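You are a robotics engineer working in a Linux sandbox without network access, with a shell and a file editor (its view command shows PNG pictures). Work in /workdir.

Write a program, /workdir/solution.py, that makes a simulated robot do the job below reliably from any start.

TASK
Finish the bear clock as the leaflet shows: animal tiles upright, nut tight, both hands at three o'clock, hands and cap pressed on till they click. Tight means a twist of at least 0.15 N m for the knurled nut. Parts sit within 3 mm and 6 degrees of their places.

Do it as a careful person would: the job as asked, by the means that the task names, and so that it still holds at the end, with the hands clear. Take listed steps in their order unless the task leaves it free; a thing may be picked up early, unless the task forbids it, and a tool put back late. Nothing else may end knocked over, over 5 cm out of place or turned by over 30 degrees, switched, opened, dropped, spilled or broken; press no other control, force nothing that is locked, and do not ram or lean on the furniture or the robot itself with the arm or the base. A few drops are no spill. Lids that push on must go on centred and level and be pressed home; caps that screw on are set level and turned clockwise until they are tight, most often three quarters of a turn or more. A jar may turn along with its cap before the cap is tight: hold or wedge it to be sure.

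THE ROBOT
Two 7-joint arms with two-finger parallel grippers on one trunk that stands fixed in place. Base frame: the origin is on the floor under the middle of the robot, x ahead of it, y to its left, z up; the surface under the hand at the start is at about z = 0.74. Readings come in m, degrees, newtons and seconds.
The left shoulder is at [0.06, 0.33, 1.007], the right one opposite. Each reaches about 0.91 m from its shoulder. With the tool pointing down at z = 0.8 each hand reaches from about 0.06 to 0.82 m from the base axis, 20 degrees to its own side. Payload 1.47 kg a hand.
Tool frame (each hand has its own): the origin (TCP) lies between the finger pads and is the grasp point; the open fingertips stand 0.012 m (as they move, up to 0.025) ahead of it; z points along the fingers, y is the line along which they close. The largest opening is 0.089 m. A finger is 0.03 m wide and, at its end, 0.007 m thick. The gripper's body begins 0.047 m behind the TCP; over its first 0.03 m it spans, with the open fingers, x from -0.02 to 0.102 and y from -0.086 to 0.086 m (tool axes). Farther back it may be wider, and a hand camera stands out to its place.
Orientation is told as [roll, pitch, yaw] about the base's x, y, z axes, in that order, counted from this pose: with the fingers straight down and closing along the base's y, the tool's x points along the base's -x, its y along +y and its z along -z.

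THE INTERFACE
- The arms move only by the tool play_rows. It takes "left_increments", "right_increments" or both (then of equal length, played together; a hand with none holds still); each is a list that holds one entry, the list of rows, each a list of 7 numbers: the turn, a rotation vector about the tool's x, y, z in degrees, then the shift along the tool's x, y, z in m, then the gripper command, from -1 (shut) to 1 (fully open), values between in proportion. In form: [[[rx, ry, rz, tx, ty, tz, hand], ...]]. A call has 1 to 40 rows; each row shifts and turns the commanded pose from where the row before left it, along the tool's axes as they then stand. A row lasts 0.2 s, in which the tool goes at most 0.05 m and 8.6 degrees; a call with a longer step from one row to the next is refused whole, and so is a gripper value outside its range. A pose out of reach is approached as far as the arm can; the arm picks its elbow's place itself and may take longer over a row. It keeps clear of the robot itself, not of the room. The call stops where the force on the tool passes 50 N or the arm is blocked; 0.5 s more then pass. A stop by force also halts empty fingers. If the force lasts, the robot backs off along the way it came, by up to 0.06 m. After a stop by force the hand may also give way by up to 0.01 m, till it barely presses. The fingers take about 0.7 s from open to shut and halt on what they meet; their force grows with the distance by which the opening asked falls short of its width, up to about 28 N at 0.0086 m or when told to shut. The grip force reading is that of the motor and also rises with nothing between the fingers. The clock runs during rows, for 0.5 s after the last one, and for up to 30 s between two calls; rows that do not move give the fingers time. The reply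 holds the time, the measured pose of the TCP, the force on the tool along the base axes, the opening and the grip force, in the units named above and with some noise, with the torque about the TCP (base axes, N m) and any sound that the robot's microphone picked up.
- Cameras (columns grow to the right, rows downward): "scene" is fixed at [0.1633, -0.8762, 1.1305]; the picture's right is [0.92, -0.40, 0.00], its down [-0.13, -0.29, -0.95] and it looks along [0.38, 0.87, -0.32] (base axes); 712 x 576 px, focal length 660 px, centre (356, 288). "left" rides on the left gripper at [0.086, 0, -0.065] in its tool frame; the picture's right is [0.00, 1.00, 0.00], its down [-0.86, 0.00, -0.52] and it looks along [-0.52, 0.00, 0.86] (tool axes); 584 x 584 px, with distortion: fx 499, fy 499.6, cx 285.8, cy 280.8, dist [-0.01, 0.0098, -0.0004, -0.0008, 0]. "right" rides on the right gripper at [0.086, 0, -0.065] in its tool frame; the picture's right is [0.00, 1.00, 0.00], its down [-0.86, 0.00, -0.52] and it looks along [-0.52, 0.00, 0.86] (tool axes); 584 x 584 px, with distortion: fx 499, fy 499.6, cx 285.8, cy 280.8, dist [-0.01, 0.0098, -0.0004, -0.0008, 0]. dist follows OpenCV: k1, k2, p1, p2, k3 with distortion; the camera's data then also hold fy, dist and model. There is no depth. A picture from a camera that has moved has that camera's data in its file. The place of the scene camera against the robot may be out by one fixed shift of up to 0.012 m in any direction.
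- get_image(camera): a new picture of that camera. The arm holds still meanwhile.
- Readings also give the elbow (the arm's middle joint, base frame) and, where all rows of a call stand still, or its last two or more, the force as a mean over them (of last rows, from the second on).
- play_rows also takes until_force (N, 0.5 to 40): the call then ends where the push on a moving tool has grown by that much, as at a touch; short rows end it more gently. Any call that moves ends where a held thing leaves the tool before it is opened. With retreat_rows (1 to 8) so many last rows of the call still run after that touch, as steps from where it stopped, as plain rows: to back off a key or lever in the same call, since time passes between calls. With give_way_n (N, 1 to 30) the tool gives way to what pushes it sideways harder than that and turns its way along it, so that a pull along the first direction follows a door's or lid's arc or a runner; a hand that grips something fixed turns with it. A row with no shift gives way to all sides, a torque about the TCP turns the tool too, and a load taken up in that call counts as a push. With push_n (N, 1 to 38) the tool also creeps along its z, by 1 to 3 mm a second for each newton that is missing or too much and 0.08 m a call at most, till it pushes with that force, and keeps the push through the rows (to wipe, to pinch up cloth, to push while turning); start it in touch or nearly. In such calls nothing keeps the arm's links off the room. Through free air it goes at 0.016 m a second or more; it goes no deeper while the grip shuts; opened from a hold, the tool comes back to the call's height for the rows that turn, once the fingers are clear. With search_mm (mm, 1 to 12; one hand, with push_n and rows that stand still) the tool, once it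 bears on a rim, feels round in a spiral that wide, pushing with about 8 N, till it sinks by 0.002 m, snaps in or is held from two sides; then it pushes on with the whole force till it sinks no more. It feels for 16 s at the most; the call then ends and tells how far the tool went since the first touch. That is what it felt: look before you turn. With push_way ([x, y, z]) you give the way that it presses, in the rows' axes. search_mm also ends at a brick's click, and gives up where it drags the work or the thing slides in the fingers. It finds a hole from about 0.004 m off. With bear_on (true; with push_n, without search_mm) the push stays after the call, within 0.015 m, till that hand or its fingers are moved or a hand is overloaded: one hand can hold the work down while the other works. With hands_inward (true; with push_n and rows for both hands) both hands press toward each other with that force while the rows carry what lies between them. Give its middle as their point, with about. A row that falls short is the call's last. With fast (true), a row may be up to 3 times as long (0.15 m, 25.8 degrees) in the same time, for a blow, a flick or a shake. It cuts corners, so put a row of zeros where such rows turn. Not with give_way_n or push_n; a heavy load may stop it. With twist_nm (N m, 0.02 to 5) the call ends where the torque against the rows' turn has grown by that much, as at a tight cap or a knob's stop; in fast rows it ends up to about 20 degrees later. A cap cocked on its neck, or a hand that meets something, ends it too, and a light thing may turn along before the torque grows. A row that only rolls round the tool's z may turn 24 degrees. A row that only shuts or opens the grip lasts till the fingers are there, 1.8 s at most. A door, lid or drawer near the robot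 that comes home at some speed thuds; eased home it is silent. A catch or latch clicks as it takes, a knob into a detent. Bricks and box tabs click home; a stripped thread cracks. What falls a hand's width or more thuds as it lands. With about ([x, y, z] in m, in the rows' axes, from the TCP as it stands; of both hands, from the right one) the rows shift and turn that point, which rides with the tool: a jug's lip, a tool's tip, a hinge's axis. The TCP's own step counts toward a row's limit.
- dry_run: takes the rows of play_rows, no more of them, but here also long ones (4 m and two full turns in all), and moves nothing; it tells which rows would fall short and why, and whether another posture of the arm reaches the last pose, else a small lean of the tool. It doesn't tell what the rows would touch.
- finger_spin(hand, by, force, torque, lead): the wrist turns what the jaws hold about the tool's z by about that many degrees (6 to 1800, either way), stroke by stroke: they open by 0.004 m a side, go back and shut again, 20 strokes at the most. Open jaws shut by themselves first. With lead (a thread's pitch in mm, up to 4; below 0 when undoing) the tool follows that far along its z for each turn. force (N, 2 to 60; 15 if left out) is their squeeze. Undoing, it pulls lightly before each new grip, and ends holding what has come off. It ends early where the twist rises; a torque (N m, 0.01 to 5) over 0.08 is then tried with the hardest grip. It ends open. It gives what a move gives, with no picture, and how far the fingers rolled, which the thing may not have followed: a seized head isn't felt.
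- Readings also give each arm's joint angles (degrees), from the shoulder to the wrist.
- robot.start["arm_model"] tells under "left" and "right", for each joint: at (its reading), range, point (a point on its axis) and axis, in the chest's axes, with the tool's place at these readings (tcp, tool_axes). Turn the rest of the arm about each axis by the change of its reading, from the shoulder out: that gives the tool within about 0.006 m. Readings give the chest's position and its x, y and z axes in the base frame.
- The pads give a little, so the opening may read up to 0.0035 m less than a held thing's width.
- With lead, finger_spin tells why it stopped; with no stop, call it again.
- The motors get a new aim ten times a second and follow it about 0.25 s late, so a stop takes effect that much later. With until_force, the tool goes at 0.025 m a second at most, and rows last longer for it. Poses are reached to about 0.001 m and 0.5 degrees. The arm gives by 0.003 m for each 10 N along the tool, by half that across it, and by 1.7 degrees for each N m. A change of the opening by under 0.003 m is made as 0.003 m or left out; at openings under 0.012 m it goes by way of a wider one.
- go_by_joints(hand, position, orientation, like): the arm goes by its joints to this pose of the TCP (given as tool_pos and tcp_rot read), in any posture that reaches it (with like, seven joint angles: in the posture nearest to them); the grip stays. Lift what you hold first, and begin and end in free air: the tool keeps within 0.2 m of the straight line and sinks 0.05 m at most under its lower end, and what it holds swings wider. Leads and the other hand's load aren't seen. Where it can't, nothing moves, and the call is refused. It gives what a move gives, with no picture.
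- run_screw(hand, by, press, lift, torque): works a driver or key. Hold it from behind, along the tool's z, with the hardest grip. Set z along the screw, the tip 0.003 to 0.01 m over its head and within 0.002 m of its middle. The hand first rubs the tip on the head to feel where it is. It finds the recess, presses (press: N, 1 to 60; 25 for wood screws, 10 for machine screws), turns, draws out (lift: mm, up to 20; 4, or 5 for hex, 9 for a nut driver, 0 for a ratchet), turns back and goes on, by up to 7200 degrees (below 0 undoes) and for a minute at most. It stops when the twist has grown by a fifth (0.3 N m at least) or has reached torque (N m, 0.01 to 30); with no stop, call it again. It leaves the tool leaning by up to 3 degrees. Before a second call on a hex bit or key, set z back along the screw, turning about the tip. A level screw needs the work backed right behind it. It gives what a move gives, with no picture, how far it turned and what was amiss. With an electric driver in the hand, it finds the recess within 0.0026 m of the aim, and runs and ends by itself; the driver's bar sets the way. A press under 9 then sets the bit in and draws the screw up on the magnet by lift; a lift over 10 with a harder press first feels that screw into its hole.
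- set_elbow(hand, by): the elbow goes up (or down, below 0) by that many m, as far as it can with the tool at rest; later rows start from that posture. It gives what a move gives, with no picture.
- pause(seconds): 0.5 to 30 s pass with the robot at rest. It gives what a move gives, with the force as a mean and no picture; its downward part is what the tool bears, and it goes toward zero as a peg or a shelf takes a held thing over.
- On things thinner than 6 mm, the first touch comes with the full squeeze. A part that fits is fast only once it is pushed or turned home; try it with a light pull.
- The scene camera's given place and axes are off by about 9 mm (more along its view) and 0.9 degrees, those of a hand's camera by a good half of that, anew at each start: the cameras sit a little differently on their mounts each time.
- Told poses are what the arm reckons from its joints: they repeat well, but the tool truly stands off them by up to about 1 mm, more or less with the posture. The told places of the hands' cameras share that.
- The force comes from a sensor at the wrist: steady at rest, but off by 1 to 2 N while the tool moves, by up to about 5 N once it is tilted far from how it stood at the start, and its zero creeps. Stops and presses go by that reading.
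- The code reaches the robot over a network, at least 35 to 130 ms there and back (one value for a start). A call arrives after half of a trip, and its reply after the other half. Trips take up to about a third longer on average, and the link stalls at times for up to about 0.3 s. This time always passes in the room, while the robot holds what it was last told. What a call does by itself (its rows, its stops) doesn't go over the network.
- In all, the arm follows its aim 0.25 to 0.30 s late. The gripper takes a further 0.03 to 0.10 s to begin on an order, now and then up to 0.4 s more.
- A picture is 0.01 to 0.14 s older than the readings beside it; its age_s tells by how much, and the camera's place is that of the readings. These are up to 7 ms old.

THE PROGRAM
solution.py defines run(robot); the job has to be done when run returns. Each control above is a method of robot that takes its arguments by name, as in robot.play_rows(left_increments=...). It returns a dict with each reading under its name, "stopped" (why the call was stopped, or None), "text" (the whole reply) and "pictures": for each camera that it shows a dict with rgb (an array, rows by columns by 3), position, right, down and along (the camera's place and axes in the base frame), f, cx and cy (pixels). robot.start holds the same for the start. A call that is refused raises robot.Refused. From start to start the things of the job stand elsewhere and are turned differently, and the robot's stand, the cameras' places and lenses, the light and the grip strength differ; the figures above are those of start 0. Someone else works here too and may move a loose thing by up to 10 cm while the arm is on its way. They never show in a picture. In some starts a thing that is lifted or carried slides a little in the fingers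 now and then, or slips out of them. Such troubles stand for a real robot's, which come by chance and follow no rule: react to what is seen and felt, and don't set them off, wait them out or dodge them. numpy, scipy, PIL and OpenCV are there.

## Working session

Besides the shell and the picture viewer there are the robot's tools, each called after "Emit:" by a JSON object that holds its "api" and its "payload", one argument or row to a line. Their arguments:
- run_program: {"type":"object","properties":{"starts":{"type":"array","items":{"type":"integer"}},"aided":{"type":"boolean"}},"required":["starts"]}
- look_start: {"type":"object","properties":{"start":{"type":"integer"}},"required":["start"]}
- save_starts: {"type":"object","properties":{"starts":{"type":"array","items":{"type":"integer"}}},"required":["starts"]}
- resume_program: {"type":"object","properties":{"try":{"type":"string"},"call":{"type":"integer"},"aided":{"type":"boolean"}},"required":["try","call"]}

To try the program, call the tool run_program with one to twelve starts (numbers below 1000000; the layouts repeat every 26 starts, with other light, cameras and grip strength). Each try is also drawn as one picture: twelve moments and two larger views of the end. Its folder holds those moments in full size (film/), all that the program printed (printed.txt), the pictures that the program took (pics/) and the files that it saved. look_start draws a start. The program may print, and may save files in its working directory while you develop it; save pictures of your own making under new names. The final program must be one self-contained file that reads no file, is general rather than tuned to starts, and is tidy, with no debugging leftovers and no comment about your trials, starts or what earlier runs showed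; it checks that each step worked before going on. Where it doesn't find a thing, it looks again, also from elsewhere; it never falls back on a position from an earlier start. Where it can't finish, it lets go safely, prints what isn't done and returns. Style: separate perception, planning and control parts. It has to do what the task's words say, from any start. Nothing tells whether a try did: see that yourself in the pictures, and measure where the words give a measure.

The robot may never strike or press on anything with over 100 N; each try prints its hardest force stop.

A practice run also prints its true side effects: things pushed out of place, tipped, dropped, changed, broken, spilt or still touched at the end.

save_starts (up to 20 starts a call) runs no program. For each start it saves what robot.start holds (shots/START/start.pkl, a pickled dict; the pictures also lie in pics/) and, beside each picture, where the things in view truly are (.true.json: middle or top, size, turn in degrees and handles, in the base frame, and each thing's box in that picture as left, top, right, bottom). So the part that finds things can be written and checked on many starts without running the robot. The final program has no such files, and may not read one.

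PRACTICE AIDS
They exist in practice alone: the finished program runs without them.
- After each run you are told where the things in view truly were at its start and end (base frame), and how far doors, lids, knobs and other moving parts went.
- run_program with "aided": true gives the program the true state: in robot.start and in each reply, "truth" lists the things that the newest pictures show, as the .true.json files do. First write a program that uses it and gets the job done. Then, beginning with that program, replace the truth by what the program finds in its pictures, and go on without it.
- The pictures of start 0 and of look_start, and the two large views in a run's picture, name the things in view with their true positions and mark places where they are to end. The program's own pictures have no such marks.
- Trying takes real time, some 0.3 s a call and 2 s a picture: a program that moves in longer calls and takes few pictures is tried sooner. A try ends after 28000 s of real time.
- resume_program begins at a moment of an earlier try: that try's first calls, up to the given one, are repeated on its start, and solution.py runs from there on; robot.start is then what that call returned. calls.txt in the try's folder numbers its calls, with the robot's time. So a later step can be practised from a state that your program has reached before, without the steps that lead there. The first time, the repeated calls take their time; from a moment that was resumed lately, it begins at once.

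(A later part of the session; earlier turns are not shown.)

Emit:
{"api": "run_program", "payload": {
  "starts": [0,2,3,4,5,6,7,8,9,10,11,12]
}}

```text
start 0: the program ran to its end; ended at 628 s after 295 calls; force stops 0; side effects: none; picture: runs/015_start0/film.png
truly, at the start (base frame, m): cow hour tile middle [0.575, 0.173, 0.747], turned -2.0 degrees; flower tile middle [0.457, -0.069, 0.747], turned -120.0 degrees; flower tile middle [0.442, 0.177, 0.747], turned -118.0 degrees; hen hour tile middle [0.509, -0.258, 0.747], turned -179.0 degrees; flower tile middle [0.508, 0.255, 0.747], turned -86.0 degrees; piglet hour tile middle [0.565, -0.209, 0.747], turned -86.0 degrees; flower tile middle [0.643, 0.35, 0.747], turned -49.0 degrees; flower tile middle [0.622, -0.205, 0.747], turned 162.0 degrees; panda hour tile middle [0.712, 0.205, 0.747], turned -118.0 degrees; flower tile middle [0.681, -0.184, 0.747], turned -75.0 degrees; flower tile middle [0.631, 0.239, 0.747], turned -101.0 degrees; flower tile middle [0.79, -0.303, 0.747], turned -151.0 degrees; rosette middle [0.409, 0.305, 0.744], turned 23.0 degrees; knurled nut middle [0.694, 0.402, 0.746], turned -102.0 degrees; short clock hand middle [0.547, -0.392, 0.745], turned 119.0 degrees; long clock hand middle [0.568, -0.333, 0.745], turned 83.0 degrees
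truly, at the end (base frame, m): cow hour tile middle [0.634, -0.096, 0.772], turned -90.0 degrees; flower tile middle [0.581, -0.082, 0.772], turned -90.0 degrees; flower tile middle [0.543, 0.062, 0.772], turned -90.0 degrees; hen hour tile middle [0.739, 0.009, 0.772], turned -90.0 degrees; flower tile middle [0.581, 0.1, 0.772], turned -90.0 degrees; piglet hour tile middle [0.528, 0.01, 0.772], turned -90.0 degrees; flower tile middle [0.542, -0.043, 0.772], turned -90.0 degrees; flower tile middle [0.686, -0.082, 0.772], turned -180.0 degrees; panda hour tile middle [0.634, 0.115, 0.772], turned -90.0 degrees; flower tile middle [0.724, -0.043, 0.772], turned -90.0 degrees; flower tile middle [0.686, 0.1, 0.772], turned -90.0 degrees; flower tile middle [0.725, 0.062, 0.772], turned -90.0 degrees; rosette middle [0.633, 0.009, 0.774], turned 0.0 degrees; knurled nut middle [0.633, 0.009, 0.785], turned -173.0 degrees; short clock hand middle [0.633, -0.012, 0.797], turned -90.0 degrees; long clock hand middle [0.568, -0.333, 0.745], turned 83.0 degrees
330 piglet tile: it no longer lies as it did
544 short hand: the right arm stopped on its way: stopped in row 3 (right 
628 Not done: the short hand could not be put in its place
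sim time 628.3 calls 295

start 2: the program ran to its end; ended at 587 s after 296 calls; force stops 0; side effects: none; picture: runs/015_start2/film.png
truly, at the start (base frame, m): cow hour tile middle [0.53, 0.294, 0.747], turned 18.0 degrees; flower tile middle [0.444, -0.191, 0.747], turned 18.0 degrees; flower tile middle [0.442, 0.325, 0.747], turned 88.0 degrees; hen hour tile middle [0.566, -0.14, 0.747], turned -123.0 degrees; flower tile middle [0.73, 0.313, 0.747], turned -104.0 degrees; piglet hour tile middle [0.633, -0.119, 0.747], turned -75.0 degrees; flower tile middle [0.659, 0.253, 0.747], turned -25.0 degrees; flower tile middle [0.565, -0.219, 0.747], turned 68.0 degrees; panda hour tile middle [0.6, 0.268, 0.747], turned 132.0 degrees; flower tile middle [0.698, -0.12, 0.747], turned -117.0 degrees; flower tile middle [0.659, 0.314, 0.747], turned -100.0 degrees; flower tile middle [0.665, -0.22, 0.747], turned -122.0 degrees; rosette middle [0.641, 0.395, 0.744], turned 48.0 degrees; knurled nut middle [0.68, 0.482, 0.746], turned -145.0 degrees; short clock hand middle [0.489, -0.261, 0.745], turned -137.0 degrees; long clock hand middle [0.828, -0.256, 0.745], turned -55.0 degrees
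truly, at the end (base frame, m): cow hour tile middle [0.633, -0.048, 0.772], turned -90.0 degrees; flower tile middle [0.581, -0.033, 0.772], turned 0.0 degrees; flower tile middle [0.542, 0.11, 0.772], turned 90.0 degrees; hen hour tile middle [0.738, 0.057, 0.772], turned -90.0 degrees; flower tile middle [0.58, 0.148, 0.772], turned -90.0 degrees; piglet hour tile middle [0.528, 0.057, 0.772], turned -90.0 degrees; flower tile middle [0.724, 0.11, 0.772], turned 0.0 degrees; flower tile middle [0.686, -0.034, 0.772], turned 90.0 degrees; panda hour tile middle [0.633, 0.162, 0.772], turned -90.0 degrees; flower tile middle [0.724, 0.005, 0.772], turned -90.0 degrees; flower tile middle [0.686, 0.149, 0.772], turned -90.0 degrees; flower tile middle [0.543, 0.005, 0.772], turned -90.0 degrees; rosette middle [0.633, 0.057, 0.774], turned 0.0 degrees; knurled nut middle [0.633, 0.057, 0.785], turned 157.0 degrees; short clock hand middle [0.633, 0.036, 0.797], turned -90.0 degrees; long clock hand middle [0.828, -0.256, 0.745], turned -55.0 degrees
92 knurled nut: it has slid in the fingers
510 short hand: the right arm stopped on its way: stopped in row 3 (right 
587 Not done: the short hand could not be put in its place
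sim time 587.4 calls 296

start 3: the program ran to its end; ended at 430 s after 172 calls; force stops 0; side effects: none; picture: runs/015_start3/film.png
truly, at the start (base frame, m): cow hour tile middle [0.502, 0.13, 0.747], turned -157.0 degrees; flower tile middle [0.503, -0.276, 0.747], turned 141.0 degrees; flower tile middle [0.372, 0.091, 0.747], turned 180.0 degrees; hen hour tile middle [0.575, -0.352, 0.747], turned 163.0 degrees; flower tile middle [0.668, 0.137, 0.747], turned -8.0 degrees; piglet hour tile middle [0.644, -0.217, 0.747], turned -172.0 degrees; flower tile middle [0.564, 0.136, 0.747], turned -153.0 degrees; flower tile middle [0.621, -0.288, 0.747], turned -79.0 degrees; panda hour tile middle [0.728, 0.172, 0.747], turned 101.0 degrees; flower tile middle [0.804, -0.242, 0.747], turned -41.0 degrees; flower tile middle [0.762, 0.253, 0.747], turned -67.0 degrees; flower tile middle [0.709, -0.249, 0.747], turned -97.0 degrees; rosette middle [0.627, 0.398, 0.744], turned -64.0 degrees; knurled nut middle [0.579, 0.269, 0.746], turned 91.0 degrees; short clock hand middle [0.437, -0.374, 0.745], turned -61.0 degrees; long clock hand middle [0.678, -0.486, 0.745], turned 156.0 degrees
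truly, at the end (base frame, m): cow hour tile middle [0.632, -0.146, 0.772], turned -90.0 degrees; flower tile middle [0.503, -0.276, 0.747], turned 141.0 degrees; flower tile middle [0.372, 0.091, 0.747], turned 180.0 degrees; hen hour tile middle [0.737, -0.041, 0.772], turned -90.0 degrees; flower tile middle [0.668, 0.137, 0.747], turned -8.0 degrees; piglet hour tile middle [0.528, -0.041, 0.772], turned -90.0 degrees; flower tile middle [0.564, 0.136, 0.747], turned -153.0 degrees; flower tile middle [0.621, -0.288, 0.747], turned -79.0 degrees; panda hour tile middle [0.633, 0.064, 0.772], turned -90.0 degrees; flower tile middle [0.804, -0.242, 0.747], turned -41.0 degrees; flower tile middle [0.762, 0.253, 0.747], turned -67.0 degrees; flower tile middle [0.709, -0.249, 0.747], turned -97.0 degrees; rosette middle [0.633, -0.042, 0.774], turned -90.0 degrees; knurled nut middle [0.633, -0.041, 0.785], turned 35.0 degrees; short clock hand middle [0.437, -0.374, 0.745], turned -61.0 degrees; long clock hand middle [0.678, -0.486, 0.745], turned 156.0 degrees
331 piglet tile: it has slid in the fingers
430 Not done: the pink flower tile could not be put in its place
sim time 429.9 calls 172

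start 4: the program ran to its end; ended at 652 s after 335 calls; force stops 0; side effects: none; picture: runs/015_start4/film.png
truly, at the start (base frame, m): cow hour tile middle [0.494, 0.197, 0.747], turned 29.0 degrees; flower tile middle [0.468, 0.006, 0.747], turned 80.0 degrees; flower tile middle [0.564, 0.308, 0.747], turned -80.0 degrees; hen hour tile middle [0.463, -0.097, 0.747], turned 112.0 degrees; flower tile middle [0.63, 0.29, 0.747], turned 69.0 degrees; piglet hour tile middle [0.646, -0.084, 0.747], turned -80.0 degrees; flower tile middle [0.639, 0.387, 0.747], turned 86.0 degrees; flower tile middle [0.575, -0.13, 0.747], turned -14.0 degrees; panda hour tile middle [0.756, 0.331, 0.747], turned -67.0 degrees; flower tile middle [0.841, -0.117, 0.747], turned -7.0 degrees; flower tile middle [0.838, 0.462, 0.747], turned 67.0 degrees; flower tile middle [0.717, -0.128, 0.747], turned -92.0 degrees; rosette middle [0.823, 0.304, 0.744], turned -73.0 degrees; knurled nut middle [0.77, 0.386, 0.746], turned -155.0 degrees; short clock hand middle [0.531, -0.175, 0.745], turned -9.0 degrees; long clock hand middle [0.745, -0.284, 0.745], turned -161.0 degrees
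truly, at the end (base frame, m): cow hour tile middle [0.682, 0.004, 0.772], turned -90.0 degrees; flower tile middle [0.63, 0.018, 0.772], turned 90.0 degrees; flower tile middle [0.591, 0.162, 0.772], turned -90.0 degrees; hen hour tile middle [0.787, 0.109, 0.772], turned -90.0 degrees; flower tile middle [0.63, 0.2, 0.772], turned 90.0 degrees; piglet hour tile middle [0.577, 0.109, 0.772], turned -90.0 degrees; flower tile middle [0.773, 0.161, 0.772], turned 90.0 degrees; flower tile middle [0.734, 0.018, 0.772], turned 0.0 degrees; panda hour tile middle [0.683, 0.214, 0.772], turned -90.0 degrees; flower tile middle [0.773, 0.056, 0.772], turned 0.0 degrees; flower tile middle [0.735, 0.2, 0.772], turned 0.0 degrees; flower tile middle [0.591, 0.056, 0.772], turned -90.0 degrees; rosette middle [0.682, 0.109, 0.774], turned -90.0 degrees; knurled nut middle [0.682, 0.109, 0.785], turned 155.0 degrees; short clock hand middle [0.682, 0.088, 0.797], turned -90.0 degrees; long clock hand middle [0.745, -0.284, 0.745], turned -161.0 degrees
94 knurled nut: it has slid in the fingers
543 short hand: it stays 21.0 mm above its place
578 short hand: the left arm stopped on its way: stopped in row 3 (left ha
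652 Not done: the short hand could not be put in its place
sim time 652.3 calls 335

start 5: the program ran to its end; ended at 676 s after 329 calls; force stops 0; side effects: none; picture: runs/015_start5/film.png
truly, at the start (base frame, m): cow hour tile middle [0.482, 0.125, 0.747], turned -81.0 degrees; flower tile middle [0.463, -0.132, 0.747], turned -150.0 degrees; flower tile middle [0.547, 0.227, 0.747], turned -159.0 degrees; hen hour tile middle [0.499, -0.256, 0.747], turned 22.0 degrees; flower tile middle [0.748, 0.253, 0.747], turned 132.0 degrees; piglet hour tile middle [0.75, -0.159, 0.747], turned -35.0 degrees; flower tile middle [0.655, 0.288, 0.747], turned -13.0 degrees; flower tile middle [0.618, -0.122, 0.747], turned 120.0 degrees; panda hour tile middle [0.812, 0.229, 0.747], turned -127.0 degrees; flower tile middle [0.702, -0.214, 0.747], turned 152.0 degrees; flower tile middle [0.736, 0.352, 0.747], turned -165.0 degrees; flower tile middle [0.843, -0.236, 0.747], turned 74.0 degrees; rosette middle [0.432, 0.42, 0.744], turned -176.0 degrees; knurled nut middle [0.682, 0.417, 0.746], turned -43.0 degrees; short clock hand middle [0.708, -0.348, 0.745], turned 114.0 degrees; long clock hand middle [0.848, -0.313, 0.745], turned 144.0 degrees
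truly, at the end (base frame, m): cow hour tile middle [0.683, -0.047, 0.772], turned -90.0 degrees; flower tile middle [0.63, -0.033, 0.772], turned -180.0 degrees; flower tile middle [0.592, 0.112, 0.772], turned 180.0 degrees; hen hour tile middle [0.788, 0.059, 0.772], turned -90.0 degrees; flower tile middle [0.631, 0.149, 0.772], turned 90.0 degrees; piglet hour tile middle [0.577, 0.059, 0.772], turned -90.0 degrees; flower tile middle [0.592, 0.006, 0.772], turned 0.0 degrees; flower tile middle [0.735, -0.033, 0.772], turned 90.0 degrees; panda hour tile middle [0.683, 0.164, 0.772], turned -90.0 degrees; flower tile middle [0.774, 0.006, 0.772], turned 180.0 degrees; flower tile middle [0.735, 0.15, 0.772], turned -180.0 degrees; flower tile middle [0.774, 0.112, 0.772], turned 91.0 degrees; rosette middle [0.682, 0.059, 0.774], turned 135.0 degrees; knurled nut middle [0.683, 0.059, 0.785], turned -83.0 degrees; short clock hand middle [0.683, 0.038, 0.797], turned -90.0 degrees; long clock hand middle [0.716, 0.057, 0.808], turned -92.0 degrees
668 no click
sim time 676.4 calls 329

start 6: the program ran to its end; ended at 664 s after 320 calls; force stops 0; side effects: none; picture: runs/015_start6/film.png
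truly, at the start (base frame, m): cow hour tile middle [0.503, 0.215, 0.747], turned 5.0 degrees; flower tile middle [0.656, -0.063, 0.747], turned 121.0 degrees; flower tile middle [0.597, 0.421, 0.747], turned 88.0 degrees; hen hour tile middle [0.548, -0.103, 0.747], turned 148.0 degrees; flower tile middle [0.668, 0.295, 0.747], turned 28.0 degrees; piglet hour tile middle [0.715, -0.084, 0.747], turned -147.0 degrees; flower tile middle [0.57, 0.345, 0.747], turned 35.0 degrees; flower tile middle [0.585, -0.18, 0.747], turned -50.0 degrees; panda hour tile middle [0.802, 0.298, 0.747], turned -67.0 degrees; flower tile middle [0.802, -0.112, 0.747], turned -40.0 degrees; flower tile middle [0.741, 0.309, 0.747], turned -81.0 degrees; flower tile middle [0.641, -0.15, 0.747], turned -102.0 degrees; rosette middle [0.679, 0.378, 0.744], turned 120.0 degrees; knurled nut middle [0.652, 0.523, 0.746], turned 166.0 degrees; short clock hand middle [0.635, -0.245, 0.745], turned 99.0 degrees; long clock hand middle [0.719, -0.165, 0.745], turned -12.0 degrees
truly, at the end (base frame, m): cow hour tile middle [0.683, 0.003, 0.772], turned -90.0 degrees; flower tile middle [0.63, 0.017, 0.772], turned 90.0 degrees; flower tile middle [0.593, 0.161, 0.772], turned 90.0 degrees; hen hour tile middle [0.788, 0.108, 0.772], turned -90.0 degrees; flower tile middle [0.63, 0.199, 0.772], turned 0.0 degrees; piglet hour tile middle [0.578, 0.108, 0.772], turned -90.0 degrees; flower tile middle [0.774, 0.161, 0.772], turned 91.0 degrees; flower tile middle [0.735, 0.017, 0.772], turned 0.0 degrees; panda hour tile middle [0.683, 0.214, 0.772], turned -90.0 degrees; flower tile middle [0.774, 0.056, 0.772], turned 0.0 degrees; flower tile middle [0.736, 0.199, 0.772], turned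 -90.0 degrees; flower tile middle [0.591, 0.056, 0.772], turned -90.0 degrees; rosette middle [0.683, 0.107, 0.774], turned 90.0 degrees; knurled nut middle [0.683, 0.108, 0.785], turned 94.0 degrees; short clock hand middle [0.683, 0.087, 0.797], turned -89.0 degrees; long clock hand middle [0.719, -0.165, 0.745], turned -12.0 degrees
322 piglet tile: it no longer lies as it did
356 pink flower tile: it has slid in the fingers
587 short hand: the left arm stopped on its way: stopped in row 3 (left ha
664 Not done: the short hand could not be put in its place
sim time 664.3 calls 320

start 7: the program ran to its end; ended at 665 s after 337 calls; force stops 0; side effects: none; picture: runs/015_start7/film.png
truly, at the start (base frame, m): cow hour tile middle [0.512, 0.069, 0.747], turned -120.0 degrees; flower tile middle [0.512, -0.163, 0.747], turned -171.0 degrees; flower tile middle [0.575, 0.24, 0.747], turned -27.0 degrees; hen hour tile middle [0.531, -0.258, 0.747], turned -86.0 degrees; flower tile middle [0.653, 0.136, 0.747], turned -63.0 degrees; piglet hour tile middle [0.659, -0.212, 0.747], turned -66.0 degrees; flower tile middle [0.559, 0.166, 0.747], turned -111.0 degrees; flower tile middle [0.681, -0.308, 0.747], turned -55.0 degrees; panda hour tile middle [0.735, 0.132, 0.747], turned -118.0 degrees; flower tile middle [0.738, -0.229, 0.747], turned 60.0 degrees; flower tile middle [0.839, 0.21, 0.747], turned -165.0 degrees; flower tile middle [0.794, -0.245, 0.747], turned -28.0 degrees; rosette middle [0.586, 0.409, 0.744], turned -136.0 degrees; knurled nut middle [0.727, 0.406, 0.746], turned 24.0 degrees; short clock hand middle [0.475, -0.431, 0.745], turned -69.0 degrees; long clock hand middle [0.622, -0.402, 0.745], turned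 133.0 degrees
truly, at the end (base frame, m): cow hour tile middle [0.683, -0.147, 0.772], turned -90.0 degrees; flower tile middle [0.631, -0.134, 0.772], turned 180.0 degrees; flower tile middle [0.592, 0.01, 0.772], turned -90.0 degrees; hen hour tile middle [0.788, -0.042, 0.772], turned -90.0 degrees; flower tile middle [0.63, 0.048, 0.772], turned -90.0 degrees; piglet hour tile middle [0.578, -0.042, 0.772], turned -89.0 degrees; flower tile middle [0.592, -0.095, 0.772], turned -91.0 degrees; flower tile middle [0.736, -0.133, 0.772], turned 0.0 degrees; panda hour tile middle [0.682, 0.063, 0.772], turned -90.0 degrees; flower tile middle [0.774, -0.095, 0.772], turned 90.0 degrees; flower tile middle [0.735, 0.048, 0.772], turned -180.0 degrees; flower tile middle [0.774, 0.011, 0.772], turned 1.0 degrees; rosette middle [0.683, -0.042, 0.774], turned -180.0 degrees; knurled nut middle [0.683, -0.042, 0.785], turned -58.0 degrees; short clock hand middle [0.683, -0.063, 0.797], turned -91.0 degrees; long clock hand middle [0.622, -0.402, 0.745], turned 133.0 degrees
583 short hand: the right arm stopped on its way: stopped in row 3 (right 
665 Not done: the short hand could not be put in its place
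sim time 665.3 calls 337

start 8: the program ran to its end; ended at 693 s after 343 calls; force stops 0; side effects: none; picture: runs/015_start8/film.png
truly, at the start (base frame, m): cow hour tile middle [0.617, 0.229, 0.747], turned 36.0 degrees; flower tile middle [0.512, -0.056, 0.747], turned -139.0 degrees; flower tile middle [0.469, 0.285, 0.747], turned -106.0 degrees; hen hour tile middle [0.658, -0.253, 0.747], turned -16.0 degrees; flower tile middle [0.713, 0.236, 0.747], turned 2.0 degrees; piglet hour tile middle [0.576, -0.14, 0.747], turned -96.0 degrees; flower tile middle [0.667, 0.33, 0.747], turned -116.0 degrees; flower tile middle [0.69, -0.191, 0.747], turned -96.0 degrees; panda hour tile middle [0.73, 0.293, 0.747], turned -147.0 degrees; flower tile middle [0.764, -0.175, 0.747], turned 180.0 degrees; flower tile middle [0.84, 0.363, 0.747], turned -161.0 degrees; flower tile middle [0.913, -0.227, 0.747], turned 78.0 degrees; rosette middle [0.698, 0.464, 0.744], turned -33.0 degrees; knurled nut middle [0.783, 0.278, 0.746], turned -153.0 degrees; short clock hand middle [0.705, -0.385, 0.745], turned -3.0 degrees; long clock hand middle [0.739, -0.273, 0.745], turned -149.0 degrees
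truly, at the end (base frame, m): cow hour tile middle [0.683, -0.047, 0.772], turned -90.0 degrees; flower tile middle [0.63, -0.033, 0.772], turned -180.0 degrees; flower tile middle [0.592, 0.11, 0.772], turned -90.0 degrees; hen hour tile middle [0.788, 0.059, 0.772], turned -90.0 degrees; flower tile middle [0.63, 0.149, 0.772], turned 0.0 degrees; piglet hour tile middle [0.578, 0.058, 0.772], turned -90.0 degrees; flower tile middle [0.592, 0.006, 0.772], turned 180.0 degrees; flower tile middle [0.735, -0.033, 0.772], turned -91.0 degrees; panda hour tile middle [0.683, 0.163, 0.772], turned -90.0 degrees; flower tile middle [0.773, 0.005, 0.772], turned 90.0 degrees; flower tile middle [0.735, 0.149, 0.772], turned -180.0 degrees; flower tile middle [0.773, 0.111, 0.772], turned 90.0 degrees; rosette middle [0.682, 0.058, 0.774], turned -90.0 degrees; knurled nut middle [0.683, 0.058, 0.785], turned 154.0 degrees; short clock hand middle [0.683, 0.037, 0.797], turned -90.0 degrees; long clock hand middle [0.739, -0.273, 0.745], turned -149.0 degrees
146 knurled nut: it has slid in the fingers
605 short hand: the left arm stopped on its way: stopped in row 3 (left ha
693 Not done: the short hand could not be put in its place
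sim time 692.9 calls 343

start 9: the program ran to its end; ended at 714 s after 355 calls; force stops 0; side effects: none; picture: runs/015_start9/film.png
truly, at the start (base frame, m): cow hour tile middle [0.549, 0.155, 0.747], turned 105.0 degrees; flower tile middle [0.469, -0.22, 0.747], turned -103.0 degrees; flower tile middle [0.411, 0.178, 0.747], turned 43.0 degrees; hen hour tile middle [0.565, -0.278, 0.747], turned 29.0 degrees; flower tile middle [0.637, 0.131, 0.747], turned -86.0 degrees; piglet hour tile middle [0.57, -0.223, 0.747], turned -28.0 degrees; flower tile middle [0.463, 0.094, 0.747], turned -173.0 degrees; flower tile middle [0.638, -0.261, 0.747], turned -111.0 degrees; panda hour tile middle [0.658, 0.195, 0.747], turned 104.0 degrees; flower tile middle [0.743, -0.254, 0.747], turned -26.0 degrees; flower tile middle [0.686, 0.135, 0.747], turned -22.0 degrees; flower tile middle [0.727, -0.308, 0.747], turned -125.0 degrees; rosette middle [0.6, 0.275, 0.744], turned -63.0 degrees; knurled nut middle [0.58, 0.351, 0.746], turned -13.0 degrees; short clock hand middle [0.616, -0.408, 0.745], turned -147.0 degrees; long clock hand middle [0.722, -0.384, 0.745], turned -48.0 degrees
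truly, at the end (base frame, m): cow hour tile middle [0.633, -0.146, 0.772], turned -90.0 degrees; flower tile middle [0.581, -0.132, 0.772], turned -90.0 degrees; flower tile middle [0.542, 0.012, 0.772], turned 0.0 degrees; hen hour tile middle [0.738, -0.042, 0.772], turned -90.0 degrees; flower tile middle [0.581, 0.05, 0.772], turned -90.0 degrees; piglet hour tile middle [0.528, -0.041, 0.772], turned -90.0 degrees; flower tile middle [0.543, -0.094, 0.772], turned 180.0 degrees; flower tile middle [0.686, -0.132, 0.772], turned -90.0 degrees; panda hour tile middle [0.634, 0.063, 0.772], turned -90.0 degrees; flower tile middle [0.724, -0.094, 0.772], turned 0.0 degrees; flower tile middle [0.686, 0.049, 0.772], turned 0.0 degrees; flower tile middle [0.724, 0.011, 0.772], turned -90.0 degrees; rosette middle [0.633, -0.042, 0.774], turned -90.0 degrees; knurled nut middle [0.633, -0.041, 0.785], turned -85.0 degrees; short clock hand middle [0.633, -0.062, 0.797], turned -90.0 degrees; long clock hand middle [0.722, -0.384, 0.745], turned -48.0 degrees
92 knurled nut: the fingers closed to 0 mm
553 short hand: the right arm stopped on its way: stopped in row 8 (right 
625 short hand: the right arm stopped on its way: stopped in row 2 (right 
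714 Not done: the short hand could not be put in its place
sim time 714.1 calls 355

start 10: the program ran to its end; ended at 661 s after 332 calls; force stops 0; side effects: none; picture: runs/015_start10/film.png
truly, at the start (base frame, m): cow hour tile middle [0.447, 0.192, 0.747], turned 107.0 degrees; flower tile middle [0.555, -0.22, 0.747], turned 75.0 degrees; flower tile middle [0.574, 0.231, 0.747], turned -125.0 degrees; hen hour tile middle [0.438, -0.215, 0.747], turned -32.0 degrees; flower tile middle [0.666, 0.275, 0.747], turned 73.0 degrees; piglet hour tile middle [0.612, -0.135, 0.747], turned -31.0 degrees; flower tile middle [0.588, 0.382, 0.747], turned 170.0 degrees; flower tile middle [0.649, -0.193, 0.747], turned -49.0 degrees; panda hour tile middle [0.862, 0.26, 0.747], turned 43.0 degrees; flower tile middle [0.757, -0.132, 0.747], turned -70.0 degrees; flower tile middle [0.8, 0.327, 0.747], turned -16.0 degrees; flower tile middle [0.717, -0.21, 0.747], turned 39.0 degrees; rosette middle [0.443, 0.289, 0.744], turned 29.0 degrees; knurled nut middle [0.748, 0.534, 0.746], turned -163.0 degrees; short clock hand middle [0.584, -0.323, 0.745], turned -122.0 degrees; long clock hand middle [0.748, -0.349, 0.745], turned 177.0 degrees
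truly, at the end (base frame, m): cow hour tile middle [0.633, -0.046, 0.772], turned -90.0 degrees; flower tile middle [0.58, -0.032, 0.772], turned 90.0 degrees; flower tile middle [0.542, 0.112, 0.772], turned -180.0 degrees; hen hour tile middle [0.737, 0.058, 0.772], turned -90.0 degrees; flower tile middle [0.58, 0.15, 0.772], turned 89.0 degrees; piglet hour tile middle [0.528, 0.059, 0.772], turned -90.0 degrees; flower tile middle [0.724, 0.111, 0.772], turned -179.0 degrees; flower tile middle [0.685, -0.032, 0.772], turned 1.0 degrees; panda hour tile middle [0.632, 0.164, 0.772], turned -90.0 degrees; flower tile middle [0.724, 0.006, 0.772], turned -91.0 degrees; flower tile middle [0.685, 0.149, 0.772], turned 0.0 degrees; flower tile middle [0.542, 0.007, 0.772], turned 90.0 degrees; rosette middle [0.633, 0.058, 0.774], turned 0.0 degrees; knurled nut middle [0.633, 0.059, 0.785], turned 122.0 degrees; short clock hand middle [0.633, 0.038, 0.797], turned -90.0 degrees; long clock hand middle [0.748, -0.349, 0.745], turned 177.0 degrees
97 knurled nut: it has slid in the fingers
581 short hand: the right arm stopped on its way: stopped in row 2 (right 
661 Not done: the short hand could not be put in its place
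sim time 661.1 calls 332

start 11: the program ran to its end; ended at 719 s after 366 calls; force stops 0; side effects: none; picture: runs/015_start11/film.png
truly, at the start (base frame, m): cow hour tile middle [0.471, 0.229, 0.747], turned -100.0 degrees; flower tile middle [0.521, -0.175, 0.747], turned 103.0 degrees; flower tile middle [0.437, 0.307, 0.747], turned 100.0 degrees; hen hour tile middle [0.527, -0.259, 0.747], turned -179.0 degrees; flower tile middle [0.634, 0.238, 0.747], turned -95.0 degrees; piglet hour tile middle [0.557, -0.12, 0.747], turned -56.0 degrees; flower tile middle [0.616, 0.377, 0.747], turned 71.0 degrees; flower tile middle [0.633, -0.18, 0.747], turned 13.0 degrees; panda hour tile middle [0.687, 0.26, 0.747], turned -8.0 degrees; flower tile middle [0.64, -0.128, 0.747], turned -110.0 degrees; flower tile middle [0.609, 0.302, 0.747], turned -63.0 degrees; flower tile middle [0.723, -0.202, 0.747], turned -98.0 degrees; rosette middle [0.544, 0.383, 0.744], turned 5.0 degrees; knurled nut middle [0.553, 0.506, 0.746], turned -102.0 degrees; short clock hand middle [0.527, -0.367, 0.745], turned 151.0 degrees; long clock hand middle [0.706, -0.307, 0.745], turned -103.0 degrees
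truly, at the end (base frame, m): cow hour tile middle [0.583, -0.047, 0.772], turned -90.0 degrees; flower tile middle [0.531, -0.032, 0.772], turned 90.0 degrees; flower tile middle [0.493, 0.111, 0.772], turned 90.0 degrees; hen hour tile middle [0.688, 0.058, 0.772], turned -90.0 degrees; flower tile middle [0.531, 0.15, 0.772], turned -90.0 degrees; piglet hour tile middle [0.479, 0.059, 0.772], turned -90.0 degrees; flower tile middle [0.675, 0.112, 0.772], turned 90.0 degrees; flower tile middle [0.635, -0.033, 0.772], turned 0.0 degrees; panda hour tile middle [0.583, 0.163, 0.772], turned -90.0 degrees; flower tile middle [0.674, 0.006, 0.772], turned -90.0 degrees; flower tile middle [0.636, 0.149, 0.772], turned -90.0 degrees; flower tile middle [0.493, 0.006, 0.772], turned -90.0 degrees; rosette middle [0.584, 0.058, 0.774], turned -45.0 degrees; knurled nut middle [0.583, 0.059, 0.785], turned -174.0 degrees; short clock hand middle [0.583, 0.038, 0.797], turned -90.0 degrees; long clock hand middle [0.706, -0.307, 0.745], turned -103.0 degrees
285 cow tile: it no longer lies as it did
290 cow tile: it no longer lies as it did
483 blue flower tile: it has slid in the fingers
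636 short hand: the right arm stopped on its way: stopped in row 3 (right 
719 Not done: the short hand could not be put in its place
sim time 718.9 calls 366

start 12: the program ran to its end; ended at 574 s after 281 calls; force stops 0; side effects: none; picture: runs/015_start12/film.png
truly, at the start (base frame, m): cow hour tile middle [0.577, 0.252, 0.747], turned 148.0 degrees; flower tile middle [0.464, -0.093, 0.747], turned -64.0 degrees; flower tile middle [0.414, 0.23, 0.747], turned 56.0 degrees; hen hour tile middle [0.555, -0.116, 0.747], turned -84.0 degrees; flower tile middle [0.741, 0.228, 0.747], turned 96.0 degrees; piglet hour tile middle [0.607, -0.155, 0.747], turned 27.0 degrees; flower tile middle [0.517, 0.397, 0.747], turned -89.0 degrees; flower tile middle [0.625, -0.228, 0.747], turned -69.0 degrees; panda hour tile middle [0.632, 0.264, 0.747], turned -109.0 degrees; flower tile middle [0.691, -0.137, 0.747], turned 59.0 degrees; flower tile middle [0.732, 0.295, 0.747], turned 1.0 degrees; flower tile middle [0.756, -0.231, 0.747], turned -80.0 degrees; rosette middle [0.894, 0.362, 0.744], turned 95.0 degrees; knurled nut middle [0.606, 0.508, 0.746], turned -71.0 degrees; short clock hand middle [0.556, -0.209, 0.745], turned 11.0 degrees; long clock hand middle [0.601, -0.407, 0.745], turned -158.0 degrees
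truly, at the end (base frame, m): cow hour tile middle [0.633, -0.046, 0.772], turned -90.0 degrees; flower tile middle [0.58, -0.032, 0.772], turned -90.0 degrees; flower tile middle [0.542, 0.111, 0.772], turned 90.0 degrees; hen hour tile middle [0.737, 0.058, 0.772], turned -90.0 degrees; flower tile middle [0.581, 0.15, 0.772], turned 90.0 degrees; piglet hour tile middle [0.528, 0.059, 0.772], turned -90.0 degrees; flower tile middle [0.724, 0.111, 0.772], turned -90.0 degrees; flower tile middle [0.685, -0.032, 0.772], turned -90.0 degrees; panda hour tile middle [0.633, 0.163, 0.772], turned -90.0 degrees; flower tile middle [0.724, 0.006, 0.772], turned 89.0 degrees; flower tile middle [0.685, 0.15, 0.772], turned 0.0 degrees; flower tile middle [0.542, 0.007, 0.772], turned -90.0 degrees; rosette middle [0.633, 0.058, 0.774], turned 45.0 degrees; knurled nut middle [0.633, 0.058, 0.785], turned -150.0 degrees; short clock hand middle [0.632, 0.037, 0.797], turned -90.0 degrees; long clock hand middle [0.601, -0.407, 0.745], turned -158.0 degrees
500 short hand: the right arm stopped on its way: stopped in row 3 (right 
574 Not done: the short hand could not be put in its place
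sim time 574.0 calls 281
```

```bash
cd /workdir; grep -B14 -A3 "PRINT short" runs/015_start12/log.txt | cut -c1-250; echo; grep -B22 -A8 "no click" runs/015_start5/log.txt | cut -c1-170; grep "PRINT short" runs/015*/log.txt | cut -c1-200; grep -A3 "row 8 (r" runs/015_start9/log.txt | cut -c1-300
```

```text
 486.4 #224 r play_r 2  [631.   59.3 850. ] F [-0.5, -0.9, -0.9] Mz -0.02 w 0.016 J [ 41  54 -13  56  11  71 119]  
 490.2 #225 r play_r 16 {'until_force': 4} [631.2  59.3 821.1] F [-0.6, -0.9, 2.3] Mz -0.01 w 0.016 J [ 41  56 -13  58  12  67 119]  
 490.2    SHORT short hand 0.6 off [-0.4  -0.09 -0.65  0.03  0.1   0.06] M [ 0.06  0.03 -0.01]
 491.3 #226 r play_r 1  [630.9  59.1 818.8] F [-0.2, -0.8, -0.9] Mz -0.02 w 0.0269 J [ 41  56 -13  58  12  67 119]  
 492.5 #227 r play_r 3  [631.2  58.3 864.7] F [-0.1, -0.9, -0.8] Mz -0.01 w 0.0269 J [ 41  53 -13  55  11  73 120]  
 492.5 #228 picture 59 right pose-aim [ 0.48 -0.07 -0.2   0.1   0.08  0.05]
 492.5    clock [ 0.05 -0.04 -0.02 -0.04  0.06 -0.02]
 492.5    SEATED short hand [-0.55 -0.11  0.34 -0.01  0.18 -0.02] 0.84
 493.7 #229 r play_r 1  [631.1  58.5 864.5] F [-0.3, -1.0, -0.9] Mz -0.01 w 0.008 J [ 41  53 -13  55  11  73 120]  
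 494.7 #230 r play_r 2  [631.1  59.  830.4] F [-1.1, -0.8, -0.6] Mz -0.02 w 0.008 J [ 41  55 -13  58  12  68 119]  
 496.1 #231 r play_r 5 {'until_force': 3} [631.5  59.5 828.9] F [-0.5, -1.0, -0.2] Mz -0.01 w 0.008 J [ 41  55 -13  57  12  68 119]  stopped in row 4 (right hand): TOUCHong as t
 497.7 #232 r play_r 5 {'push_n': 18} [631.9  59.6 828.5] F [-6.8, -5.6, 17.6] Mz 0.0 w 0.0083 J [ 41  55 -13  58  12  68 119]  
 499.4 #233 r play_r 5 {'push_n': 26} [632.1  59.4 827.4] F [-10.9, -8.4, 26.1] Mz 0.02 w 0.0093 J [ 41  55 -13  58  12  68 119] {'heard': 'snap'} 
 500.4 #234 r play_r 3  [630.3  57.4 849.4] F [0.0, -0.8, -1.1] Mz -0.01 w 0.008 J [ 41  54 -13  56  11  72 120]  stopped in row 3 (right hand): the held thing left the tool; the commanded pose is now the measured one
 500.4 PRINT short hand: the right arm stopped on its way: stopped in row 3 (right 
 501.4 #235 r play_r 1  [630.4  57.4 849.5] F [-0.3, -0.9, -1.0] Mz -0.02 w 0.0192 J [ 41  54 -13  56  11  71 119]  
 502.6 #236 r play_r 3  [630.   57.3 894.8] F [-0.2, -0.7, -0.8] Mz -0.02 w 0.0192 J [ 40  53 -13  51  11  78 120]  
 503.8 #237 r play_r 1  [630.   57.3 894.7] F [-0.3, -0.9, -0.9] Mz -0.02 w 0.089 J [ 40  53 -13  51  11  78 120]  

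 644.7 #307 l play_r 4 {'until_force': 5} [462.9  -1.1 767.2] F [0.7, -0.5, 0.4] Mz 0.0 w 0.0248 J [ 36  27   3 117  -2  36 -93]  
 645.7 #308 l play_r 1  [463.   -1.2 767.1] F [0.5, -0.4, 0.4] Mz 0.0 w 0.014 J [ 37  27   3 116  -3  36 -92]  
 649.9 #309 l play_r 17  [683.   58.9 853.7] F [0.6, -0.3, 0.3] Mz 0.0 w 0.014 J [ 25  50  -2  63   1  68 -97]  
 649.9 #310 picture 77 left pose-aim [ 0.1  -0.12  0.43 -0.   -0.   -0.08]
 649.9    held cap [-0.19  0.39 -0.01  0.1  -0.08 -0.02] q0.79 0.2s
 649.9    clock [-0.03 -0.04 -0.06  0.   -0.06  0.04]
 651.3 #311 l play_r 2  [683.1  58.8 847.6] F [0.7, -0.2, 0.4] Mz 0.0 w 0.014 J [ 25  50  -2  63   1  67 -97]  
 653.0 #312 l play_r 5 {'until_force': 4} [683.4  58.7 841.7] F [0.8, -0.4, 1.8] Mz 0.0 w 0.014 J [ 25  50  -2  63   1  66 -97]  stopped in row 5 (left hand): TOUCHong as
 653.0    SHORT cap 1.4 off [-0.05 -0.2  -1.45 -0.01 -0.12 -0.04] M [0.11 0.17 0.  ]
 654.5 #313 l play_r 1  [683.4  58.7 841.6] F [0.8, 0.0, 0.7] Mz 0.0 w 0.0248 J [ 25  50  -2  63   1  66 -97] {'heard': 'snap'} 
 655.7 #314 l play_r 3  [683.3  58.8 886.6] F [0.3, -0.2, 0.8] Mz 0.01 w 0.0248 J [ 24  48  -2  59   1  72 -97]  
 655.7 #315 picture 78 left pose-aim [-0.06 -0.05  0.08 -0.01 -0.1  -0.04]
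 655.7    clock [-0.07  0.15 -0.13  0.   -0.04 -0.02]
 655.7    SEATED cap [ 0.1  -0.32  1.71 -0.07  0.06  0.72] 0.97
 657.0 #316 l play_r 1  [683.1  58.9 886.5] F [0.5, -0.3, 0.8] Mz 0.01 w 0.0 J [ 24  48  -2  60   1  72 -97]  
 658.1 #317 l play_r 2  [682.9  58.8 856.1] F [0.7, -0.3, 0.7] Mz 0.01 w 0.0 J [ 24  49  -1  62   1  68 -96]  
 660.0 #318 l play_r 5 {'until_force': 3} [683.1  58.7 851.1] F [1.0, -0.4, 1.4] Mz 0.01 w 0.0 J [ 24  50  -1  63   1  68 -96]  stopped in row 5 (left hand): TOUCHong as 
 661.6 #319 l play_r 5 {'push_n': 18} [683.6  58.4 850.9] F [-6.3, 2.5, 17.0] Mz 0.0 w 0.0 J [ 24  50  -1  63   1  67 -96]  
 663.3 #320 l play_r 5 {'push_n': 26} [684.5  58.  850.7] F [-11.1, 5.0, 26.3] Mz -0.02 w 0.0 J [ 24  50  -1  63   1  67 -96]  
 664.9 #321 l play_r 5 {'push_n': 32} [685.1  57.6 850.4] F [-13.2, 6.1, 32.1] Mz -0.01 w 0.0 J [ 24  50  -1  63   0  66 -96]  
 666.6 #322 l play_r 5 {'push_n': 38} [685.5  57.3 850.3] F [-14.4, 6.5, 37.4] Mz 0.0 w 0.0 J [ 24  50  -1  63   0  66 -96]  
 667.8 #323 l play_r 3  [681.9  60.5 872.7] F [0.7, -0.2, 0.6] Mz 0.0 w 0.0 J [ 24  49   0  60   1  72 -97]  
 667.8 PRINT no click
 669.1 #324 l play_r 1  [681.5  60.7 872.2] F [0.8, -0.6, 0.8] Mz 0.0 w 0.0248 J [ 24  49   0  60   0  72 -97]  
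 669.1 #325 picture 79 left pose-aim [ 0.02  0.44  0.51 -0.1  -0.    0.  ]
 669.1    clock [ 0.16  0.07  0.09  0.01 -0.05 -0.01]
 669.1    SEATED cap [ 0.12 -0.28  1.63 -0.07  0.1   0.53] 0.97
 670.5 #326 l play_r 1  [681.5  60.7 872.2] F [0.8, -0.6, 0.7] Mz 0.0 w 0.0888 J [ 24  49   0  60   0  72 -97]  
 673.4 #327 l go_by_   [655.1  71.9 951.4] F [0.6, -0.4, 0.9] Mz -0.01 w 0.0888 J [ 24  18  -1 107   1  26   0]  
 673.4 #328 picture 80 left pose-aim [-0.71 -0.39  0.26  0.04  0.1   0.12]
 676.4 #329 l go_by_   [ 319.8  339.9 1029.5] F [0.6, -0.2, 0.8] Mz 0.01 w 0.0888 J [ -2 -44   0 143   0  81  -2]  
runs/015_start0/log.txt: 544.4 PRINT short hand: the right arm stopped on its way: stopped in row 3 (right 
runs/015_start10/log.txt: 581.0 PRINT short hand: the right arm stopped on its way: stopped in row 2 (right 
runs/015_start11/log.txt: 635.5 PRINT short hand: the right arm stopped on its way: stopped in row 3 (right 
runs/015_start12/log.txt: 500.4 PRINT short hand: the right arm stopped on its way: stopped in row 3 (right 
runs/015_start2/log.txt: 509.9 PRINT short hand: the right arm stopped on its way: stopped in row 3 (right 
runs/015_start4/log.txt: 542.6 PRINT short hand: it stays 21.0 mm above its place
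runs/015_start4/log.txt: 577.9 PRINT short hand: the left arm stopped on its way: stopped in row 3 (left ha
runs/015_start6/log.txt: 587.0 PRINT short hand: the left arm stopped on its way: stopped in row 3 (left ha
runs/015_start7/log.txt: 583.1 PRINT short hand: the right arm stopped on its way: stopped in row 3 (right 
runs/015_start8/log.txt: 605.1 PRINT short hand: the left arm stopped on its way: stopped in row 3 (left ha
runs/015_start9/log.txt: 552.7 PRINT short hand: the right arm stopped on its way: stopped in row 8 (right 
runs/015_start9/log.txt: 625.4 PRINT short hand: the right arm stopped on its way: stopped in row 2 (right 
 552.7 #259 r play_r 23  [ 632.2 -291.9  779.3] F [0.2, -0.1, 0.0] Mz 0.0 w 0.0 J [  1  34   3 103  -2  44 121]  stopped in row 8 (right hand): the held thing left the tool; the commanded pose is now the measured one
 552.7 PRINT short hand: the right arm stopped on its way: stopped in row 8 (right 
 552.7 #260 picture 69 right pose-aim [0. 0. 0. 0. 0. 0.]
 553.9 #261 r play_r 1  [ 632.5 -291.8  779.2] F [0.1, -0.2, 0.1] Mz 0.0 w 0.0109 J [  1  34   3 103  -2  44 120]  
 555.2 #262 r play_r 3  [ 632.3 -292.2  824.5] F [-0.1, -0.1, 0.2] Mz 0.0 w 0.0109 J [  2  29   3 102  -2  49 120]  
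```

```bash
cd /workdir; grep -h SHORT runs/015*/log.txt | awk '{k=$3; for(i=4;i<=NF;i++) if($i=="off"){v=$(i-1);break}; s[k]=s[k]" "v} END{for(k in s) print k,s[k]}'; grep -c "BY JOINTS" runs/015*/log.txt | tr '\n' ' '; grep -B3 "has slid" runs/015*/log.txt | grep held | cut -c1-150; grep -h leaflet runs/015*/log.txt
```

```text
cap  1.4
hen  0.2 0.7 0.2 -0.1 0.1 0.3 0.3 0.1 0.1 -0.7 0.1 1.1
yellow  0.2 0.1 0.1 3.3 -0.6 0.3 0.2 0.6 -0.1 0.5 0.1 0.6 0.5 0.4 -0.1 0.5 0.5 0.2 -0.3 0.3 0.6 0.0 0.5
pink  0.5 -0.3 0.1 0.4 -0.0 0.7 0.4 -0.3 0.6 1.0 0.0 0.3 0.3 -0.1 0.3 0.6 0.4 0.3 0.6 0.5 0.8 3.6 -0.2
long  1.2
short  1.2 9.7 9.3 19.9 -0.0 10.1 1.1 0.6 1.2 10.2 10.0 10.4 10.6 4.3 10.1 20.6 21.0 1.2 1.0 9.7 9.6 9.6 0.4 9.7 0.8 1.1 10.4 10.1 20.7 0.9
piglet  0.4 -0.0 0.8 0.2 0.5 0.1 0.4 -0.2 -0.4 0.8 0.2 0.5
panda  0.6 0.3 0.6 0.3 0.2 0.1 0.4 0.8 0.6 0.6 0.3 0.3
knurled  4.7 4.6 12.9 5.2 4.8 4.9 4.6 5.5 4.8 4.6 4.7 5.2 4.9
rosette  -0.1 -0.3 0.1 0.2 -0.0 -0.1 -0.0 -0.5 0.1 -0.0 -0.1 1.0
cow  0.6 -0.1 0.5 0.4 0.5 -0.0 0.8 0.4 0.3 0.2 0.8 0.7
green  0.5 0.8 3.5 0.1 -0.0 0.9 -0.1 3.3 0.6 0.7 0.7 0.2 0.7 0.6 0.6 -0.4 0.2 0.4 0.6 -0.1 0.4 -0.3 0.5 0.5
blue  0.1 0.1 -0.5 1.7 3.5 -0.5 0.7 0.3 -0.2 -0.3 0.6 0.1 0.7 0.2 0.6 -0.1 0.6 3.2 -0.3 0.3 -0.9 0.5 0.2 0.8
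runs/015_start0/log.txt:0 runs/015_start10/log.txt:1 runs/015_start11/log.txt:0 runs/015_start12/log.txt:0 runs/015_start2/log.txt:0 runs/015_start3/log.txt:0 runs/015_start4/log.txt:0 runs/015_start5/log.txt:0 runs/015_start6/log.txt:0 runs/015_start7/log.txt:0 runs/015_start8/log.txt:0 runs/015_start9/log.txt:1 runs/015_start10/log.txt-  96.7    held knurled nut [ 0.43 -0.2   0.19 -0.23 -0.51 -7.91] q0.94 0.2s
runs/015_start11/log.txt- 483.1    held blue flower tile [ 0.27 -0.65 -2.97  1.35 -0.02  0.24] q0.85 0.2s
runs/015_start2/log.txt-  92.1    held knurled nut [ 0.04 -1.64  0.82 -1.03 -0.6   7.77] q0.93 0.2s
runs/015_start3/log.txt- 330.7    held piglet tile [ 0.57  0.27 -3.78 -0.13 -2.03 -0.35] q0.69 0.2s
runs/015_start4/log.txt-  93.5    held knurled nut [ 0.89  0.67  0.47 -0.2   0.28 -7.15] q0.90 0.2s
runs/015_start6/log.txt- 355.9    held pink flower tile [ 2.65 -0.4   3.83 -0.04 -5.12 -0.21] q0.79 0.3s
runs/015_start8/log.txt- 145.8    held knurled nut [ 0.64 -1.49  0.46 -0.13  0.31 -7.34] q0.92 0.2s
  52.2    leaflet (array([798.75,  76.29]), -1) 3.7s
  48.4    leaflet (array([817.08, -28.86]), 2) 3.5s
  48.3    leaflet (array([773.65,  59.56]), 1) 3.5s
  48.0    leaflet (array([819.38,  59.89]), 5) 3.5s
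  48.2    leaflet (array([818.52,  21.7 ]), 5) 3.5s
  48.4    leaflet None 3.3s
  48.7    leaflet (array([881.18, 109.68]), -1) 3.4s
  50.9    leaflet (array([862.37,  36.88]), -2) 3.5s
  49.2    leaflet (array([861.35, 120.15]), 6) 3.6s
  49.3    leaflet (array([884.25, -13.83]), -2) 3.6s
  48.0    leaflet (array([859.46,  75.34]), -5) 3.3s
  49.3    leaflet (array([804.96, -45.44]), 1) 3.5s
```

```bash
cd /workdir; grep -E "parts|PLAN|PRINT" runs/015_start3/log.txt | cut -c1-200 | sed -n '1,7p;20,34p'; echo; grep -A18 "PLAN long hand True" runs/015_start5/log.txt | tail -n 12 | cut -c1-170;  grep -A10 "SHORT long" runs/015_start5/log.txt | cut -c1-170
```

```text
  48.4    parts 0.7s ['blue  503.3 -275.6 50 q0.65', 'hen t 574.2 -352.0 -108 q0.70', 'yello 620.6 -288.4 10 q0.75', 'pigle 643.8 -217.7 -83 q0.70']
  48.4    parts 0.9s ['hen t 575.4 -350.3 -107 q0.72', 'yello 621.5 -286.6 10 q0.76', 'green 709.5 -248.7 82 q0.77']
  48.4    parts 1.0s ['blue  504.6 -274.6 50 q0.74', 'hen t 575.5 -351.3 -108 q0.77', 'yello 622.1 -287.6 10 q0.78', 'long  691.5 -457.1 -115 q0.98', 'short 427.3 -354.2 -61 q0.99']
  48.4    parts 0.6s ['pink  372.8 90.6 0 q0.90', 'cow t 501.9 129.7 -67 q0.94', 'green 563.8 136.0 27 q0.88', 'yello 668.1 137.5 82 q0.87']
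  48.4    parts 0.6s ['panda 728.3 171.3 -169 q0.94', 'blue  762.9 252.1 23 q0.97', 'roset 627.5 396.9 26 q0.91', 'knurl 579.5 268.1 2 q0.91', 'cap 644.3 320.7 1 q0.85']
  48.4    parts 0.7s ['roset 627.6 397.5 26 q0.81', 'knurl 579.9 268.8 2 q0.83', 'cap 644.8 321.4 -0 q0.85']
  48.4 PLAN rosette True ('left', array([627.62, 397.49]), 'tilt', 0, 'cost', np.float64(1.34)) 0.1s
 339.3    parts 0.6s ['pigle 433.2 -40.5 -1 q0.76']
 339.3 PLAN piglet tile True ('left', array([433.24, -40.49]), 'tilt', 0, 'cost', np.float64(0.29)) 0.2s
 344.5    parts 0.7s ['pigle 432.8 -40.0 -1 q0.81']
 360.0    parts 0.8s ['pink  372.2 91.1 -0 q0.96']
 363.6    parts 0.8s ['pink  372.0 90.5 -0 q0.98']
 368.9    parts 0.8s []
 372.5    parts 0.7s ['pink  372.4 90.6 0 q0.89']
 374.9    parts 0.8s []
 380.7    parts 1.0s ['blue  503.6 -276.1 50 q0.83']
 384.8    parts 0.8s ['pink  372.9 90.5 -0 q0.86']
 388.9    parts 1.1s ['blue  503.7 -274.7 50 q0.75', 'yello 621.0 -287.6 10 q0.95', 'green 709.1 -249.5 82 q0.86', 'short 426.6 -354.1 -61 q0.95']
 393.4    parts 0.8s ['green 564.2 135.6 27 q0.92', 'yello 668.5 137.0 82 q0.98', 'blue  762.6 252.9 24 q0.89', 'cap 644.2 321.2 1 q0.90']
 396.6    parts 0.7s []
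 401.7    parts 1.0s ['short 428.2 -355.9 -61 q0.96']
 404.7    parts 1.4s ['long  691.9 -456.5 -114 q0.99', 'short 428.0 -354.5 -61 q0.97']

 592.8 #276 l play_r 1  [462.2  -2.3 768.6] F [0.6, -0.4, 0.6] Mz 0.0 w 0.016 J [ 38  27   1 117  -1  36  -5]  
 596.9 #277 l play_r 17  [683.3  59.3 856. ] F [0.6, -0.6, 0.4] Mz 0.0 w 0.016 J [28 50 -8 62  6 68 20]  
 596.9 #278 picture 70 left pose-aim [ 0.25 -0.08 -0.2  -0.08 -0.08  0.04]
 596.9    held long hand [ 1.3   0.68  0.14 -0.01  0.04 -0.13] q0.97 0.3s
 596.9    clock [ 0.13 -0.18 -0.04 -0.03 -0.01  0.02]
 598.5 #279 l play_r 2  [681.5  58.8 849.8] F [0.5, -0.9, 0.8] Mz -0.01 w 0.016 J [28 50 -8 63  7 67 20]  
 601.1 #280 l play_r 10 {'until_force': 4} [682.1  58.6 832.3] F [0.1, -0.5, 3.8] Mz 0.0 w 0.016 J [28 51 -8 65  7 65 20]  
 601.1    SHORT long hand 1.2 off [ 0.31 -0.26 -1.2  -0.11  0.06  0.2 ] M [0.15 0.13 0.  ]
 602.2 #281 l play_r 1  [681.9  58.5 829.2] F [0.8, -0.9, 0.4] Mz -0.01 w 0.0268 J [28 51 -8 65  7 65 20]  
 603.5 #282 l play_r 3  [681.6  58.5 874.6] F [0.6, -1.0, 0.6] Mz -0.01 w 0.0268 J [28 48 -8 62  6 70 21]  
 603.5 #283 picture 71 left pose-aim [-0.16 -0.13  0.4  -0.09  0.05  0.16]
 603.5    clock [ 0.19  0.15  0.19 -0.04 -0.03 -0.03]
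 601.1    SHORT long hand 1.2 off [ 0.31 -0.26 -1.2  -0.11  0.06  0.2 ] M [0.15 0.13 0.  ]
 602.2 #281 l play_r 1  [681.9  58.5 829.2] F [0.8, -0.9, 0.4] Mz -0.01 w 0.0268 J [28 51 -8 65  7 65 20]  
 603.5 #282 l play_r 3  [681.6  58.5 874.6] F [0.6, -1.0, 0.6] Mz -0.01 w 0.0268 J [28 48 -8 62  6 70 21]  
 603.5 #283 picture 71 left pose-aim [-0.16 -0.13  0.4  -0.09  0.05  0.16]
 603.5    clock [ 0.19  0.15  0.19 -0.04 -0.03 -0.03]
 603.5    SEATED long hand [-0.5  -0.07  1.2  -0.07  2.53  0.09] 0.86
 605.1 #284 l play_r 1  [681.5  58.4 874.6] F [0.7, -0.4, 0.7] Mz -0.01 w 0.008 J [28 48 -8 62  6 70 21]  
 606.2 #285 l play_r 2  [681.2  58.8 840.9] F [0.4, -0.7, 0.3] Mz 0.0 w 0.008 J [28 50 -7 64  6 66 20]  
 607.5 #286 l play_r 5 {'until_force': 3} [681.5  58.6 839.3] F [0.8, -0.5, 1.0] Mz 0.0 w 0.008 J [28 50 -7 64  6 66 20]  stopped in row 4 (left hand): TOUCHong as th
 609.2 #287 l play_r 5 {'push_n': 18} [682.   58.  838.7] F [-7.1, 2.7, 17.0] Mz 0.0 w 0.0084 J [28 50 -7 65  6 65 20]  
 610.8 #288 l play_r 5 {'push_n': 26} [681.9  57.9 837.7] F [-12.2, 4.6, 25.9] Mz 0.03 w 0.0088 J [28 50 -7 65  6 65 21] {'heard': 'snap'} 
```

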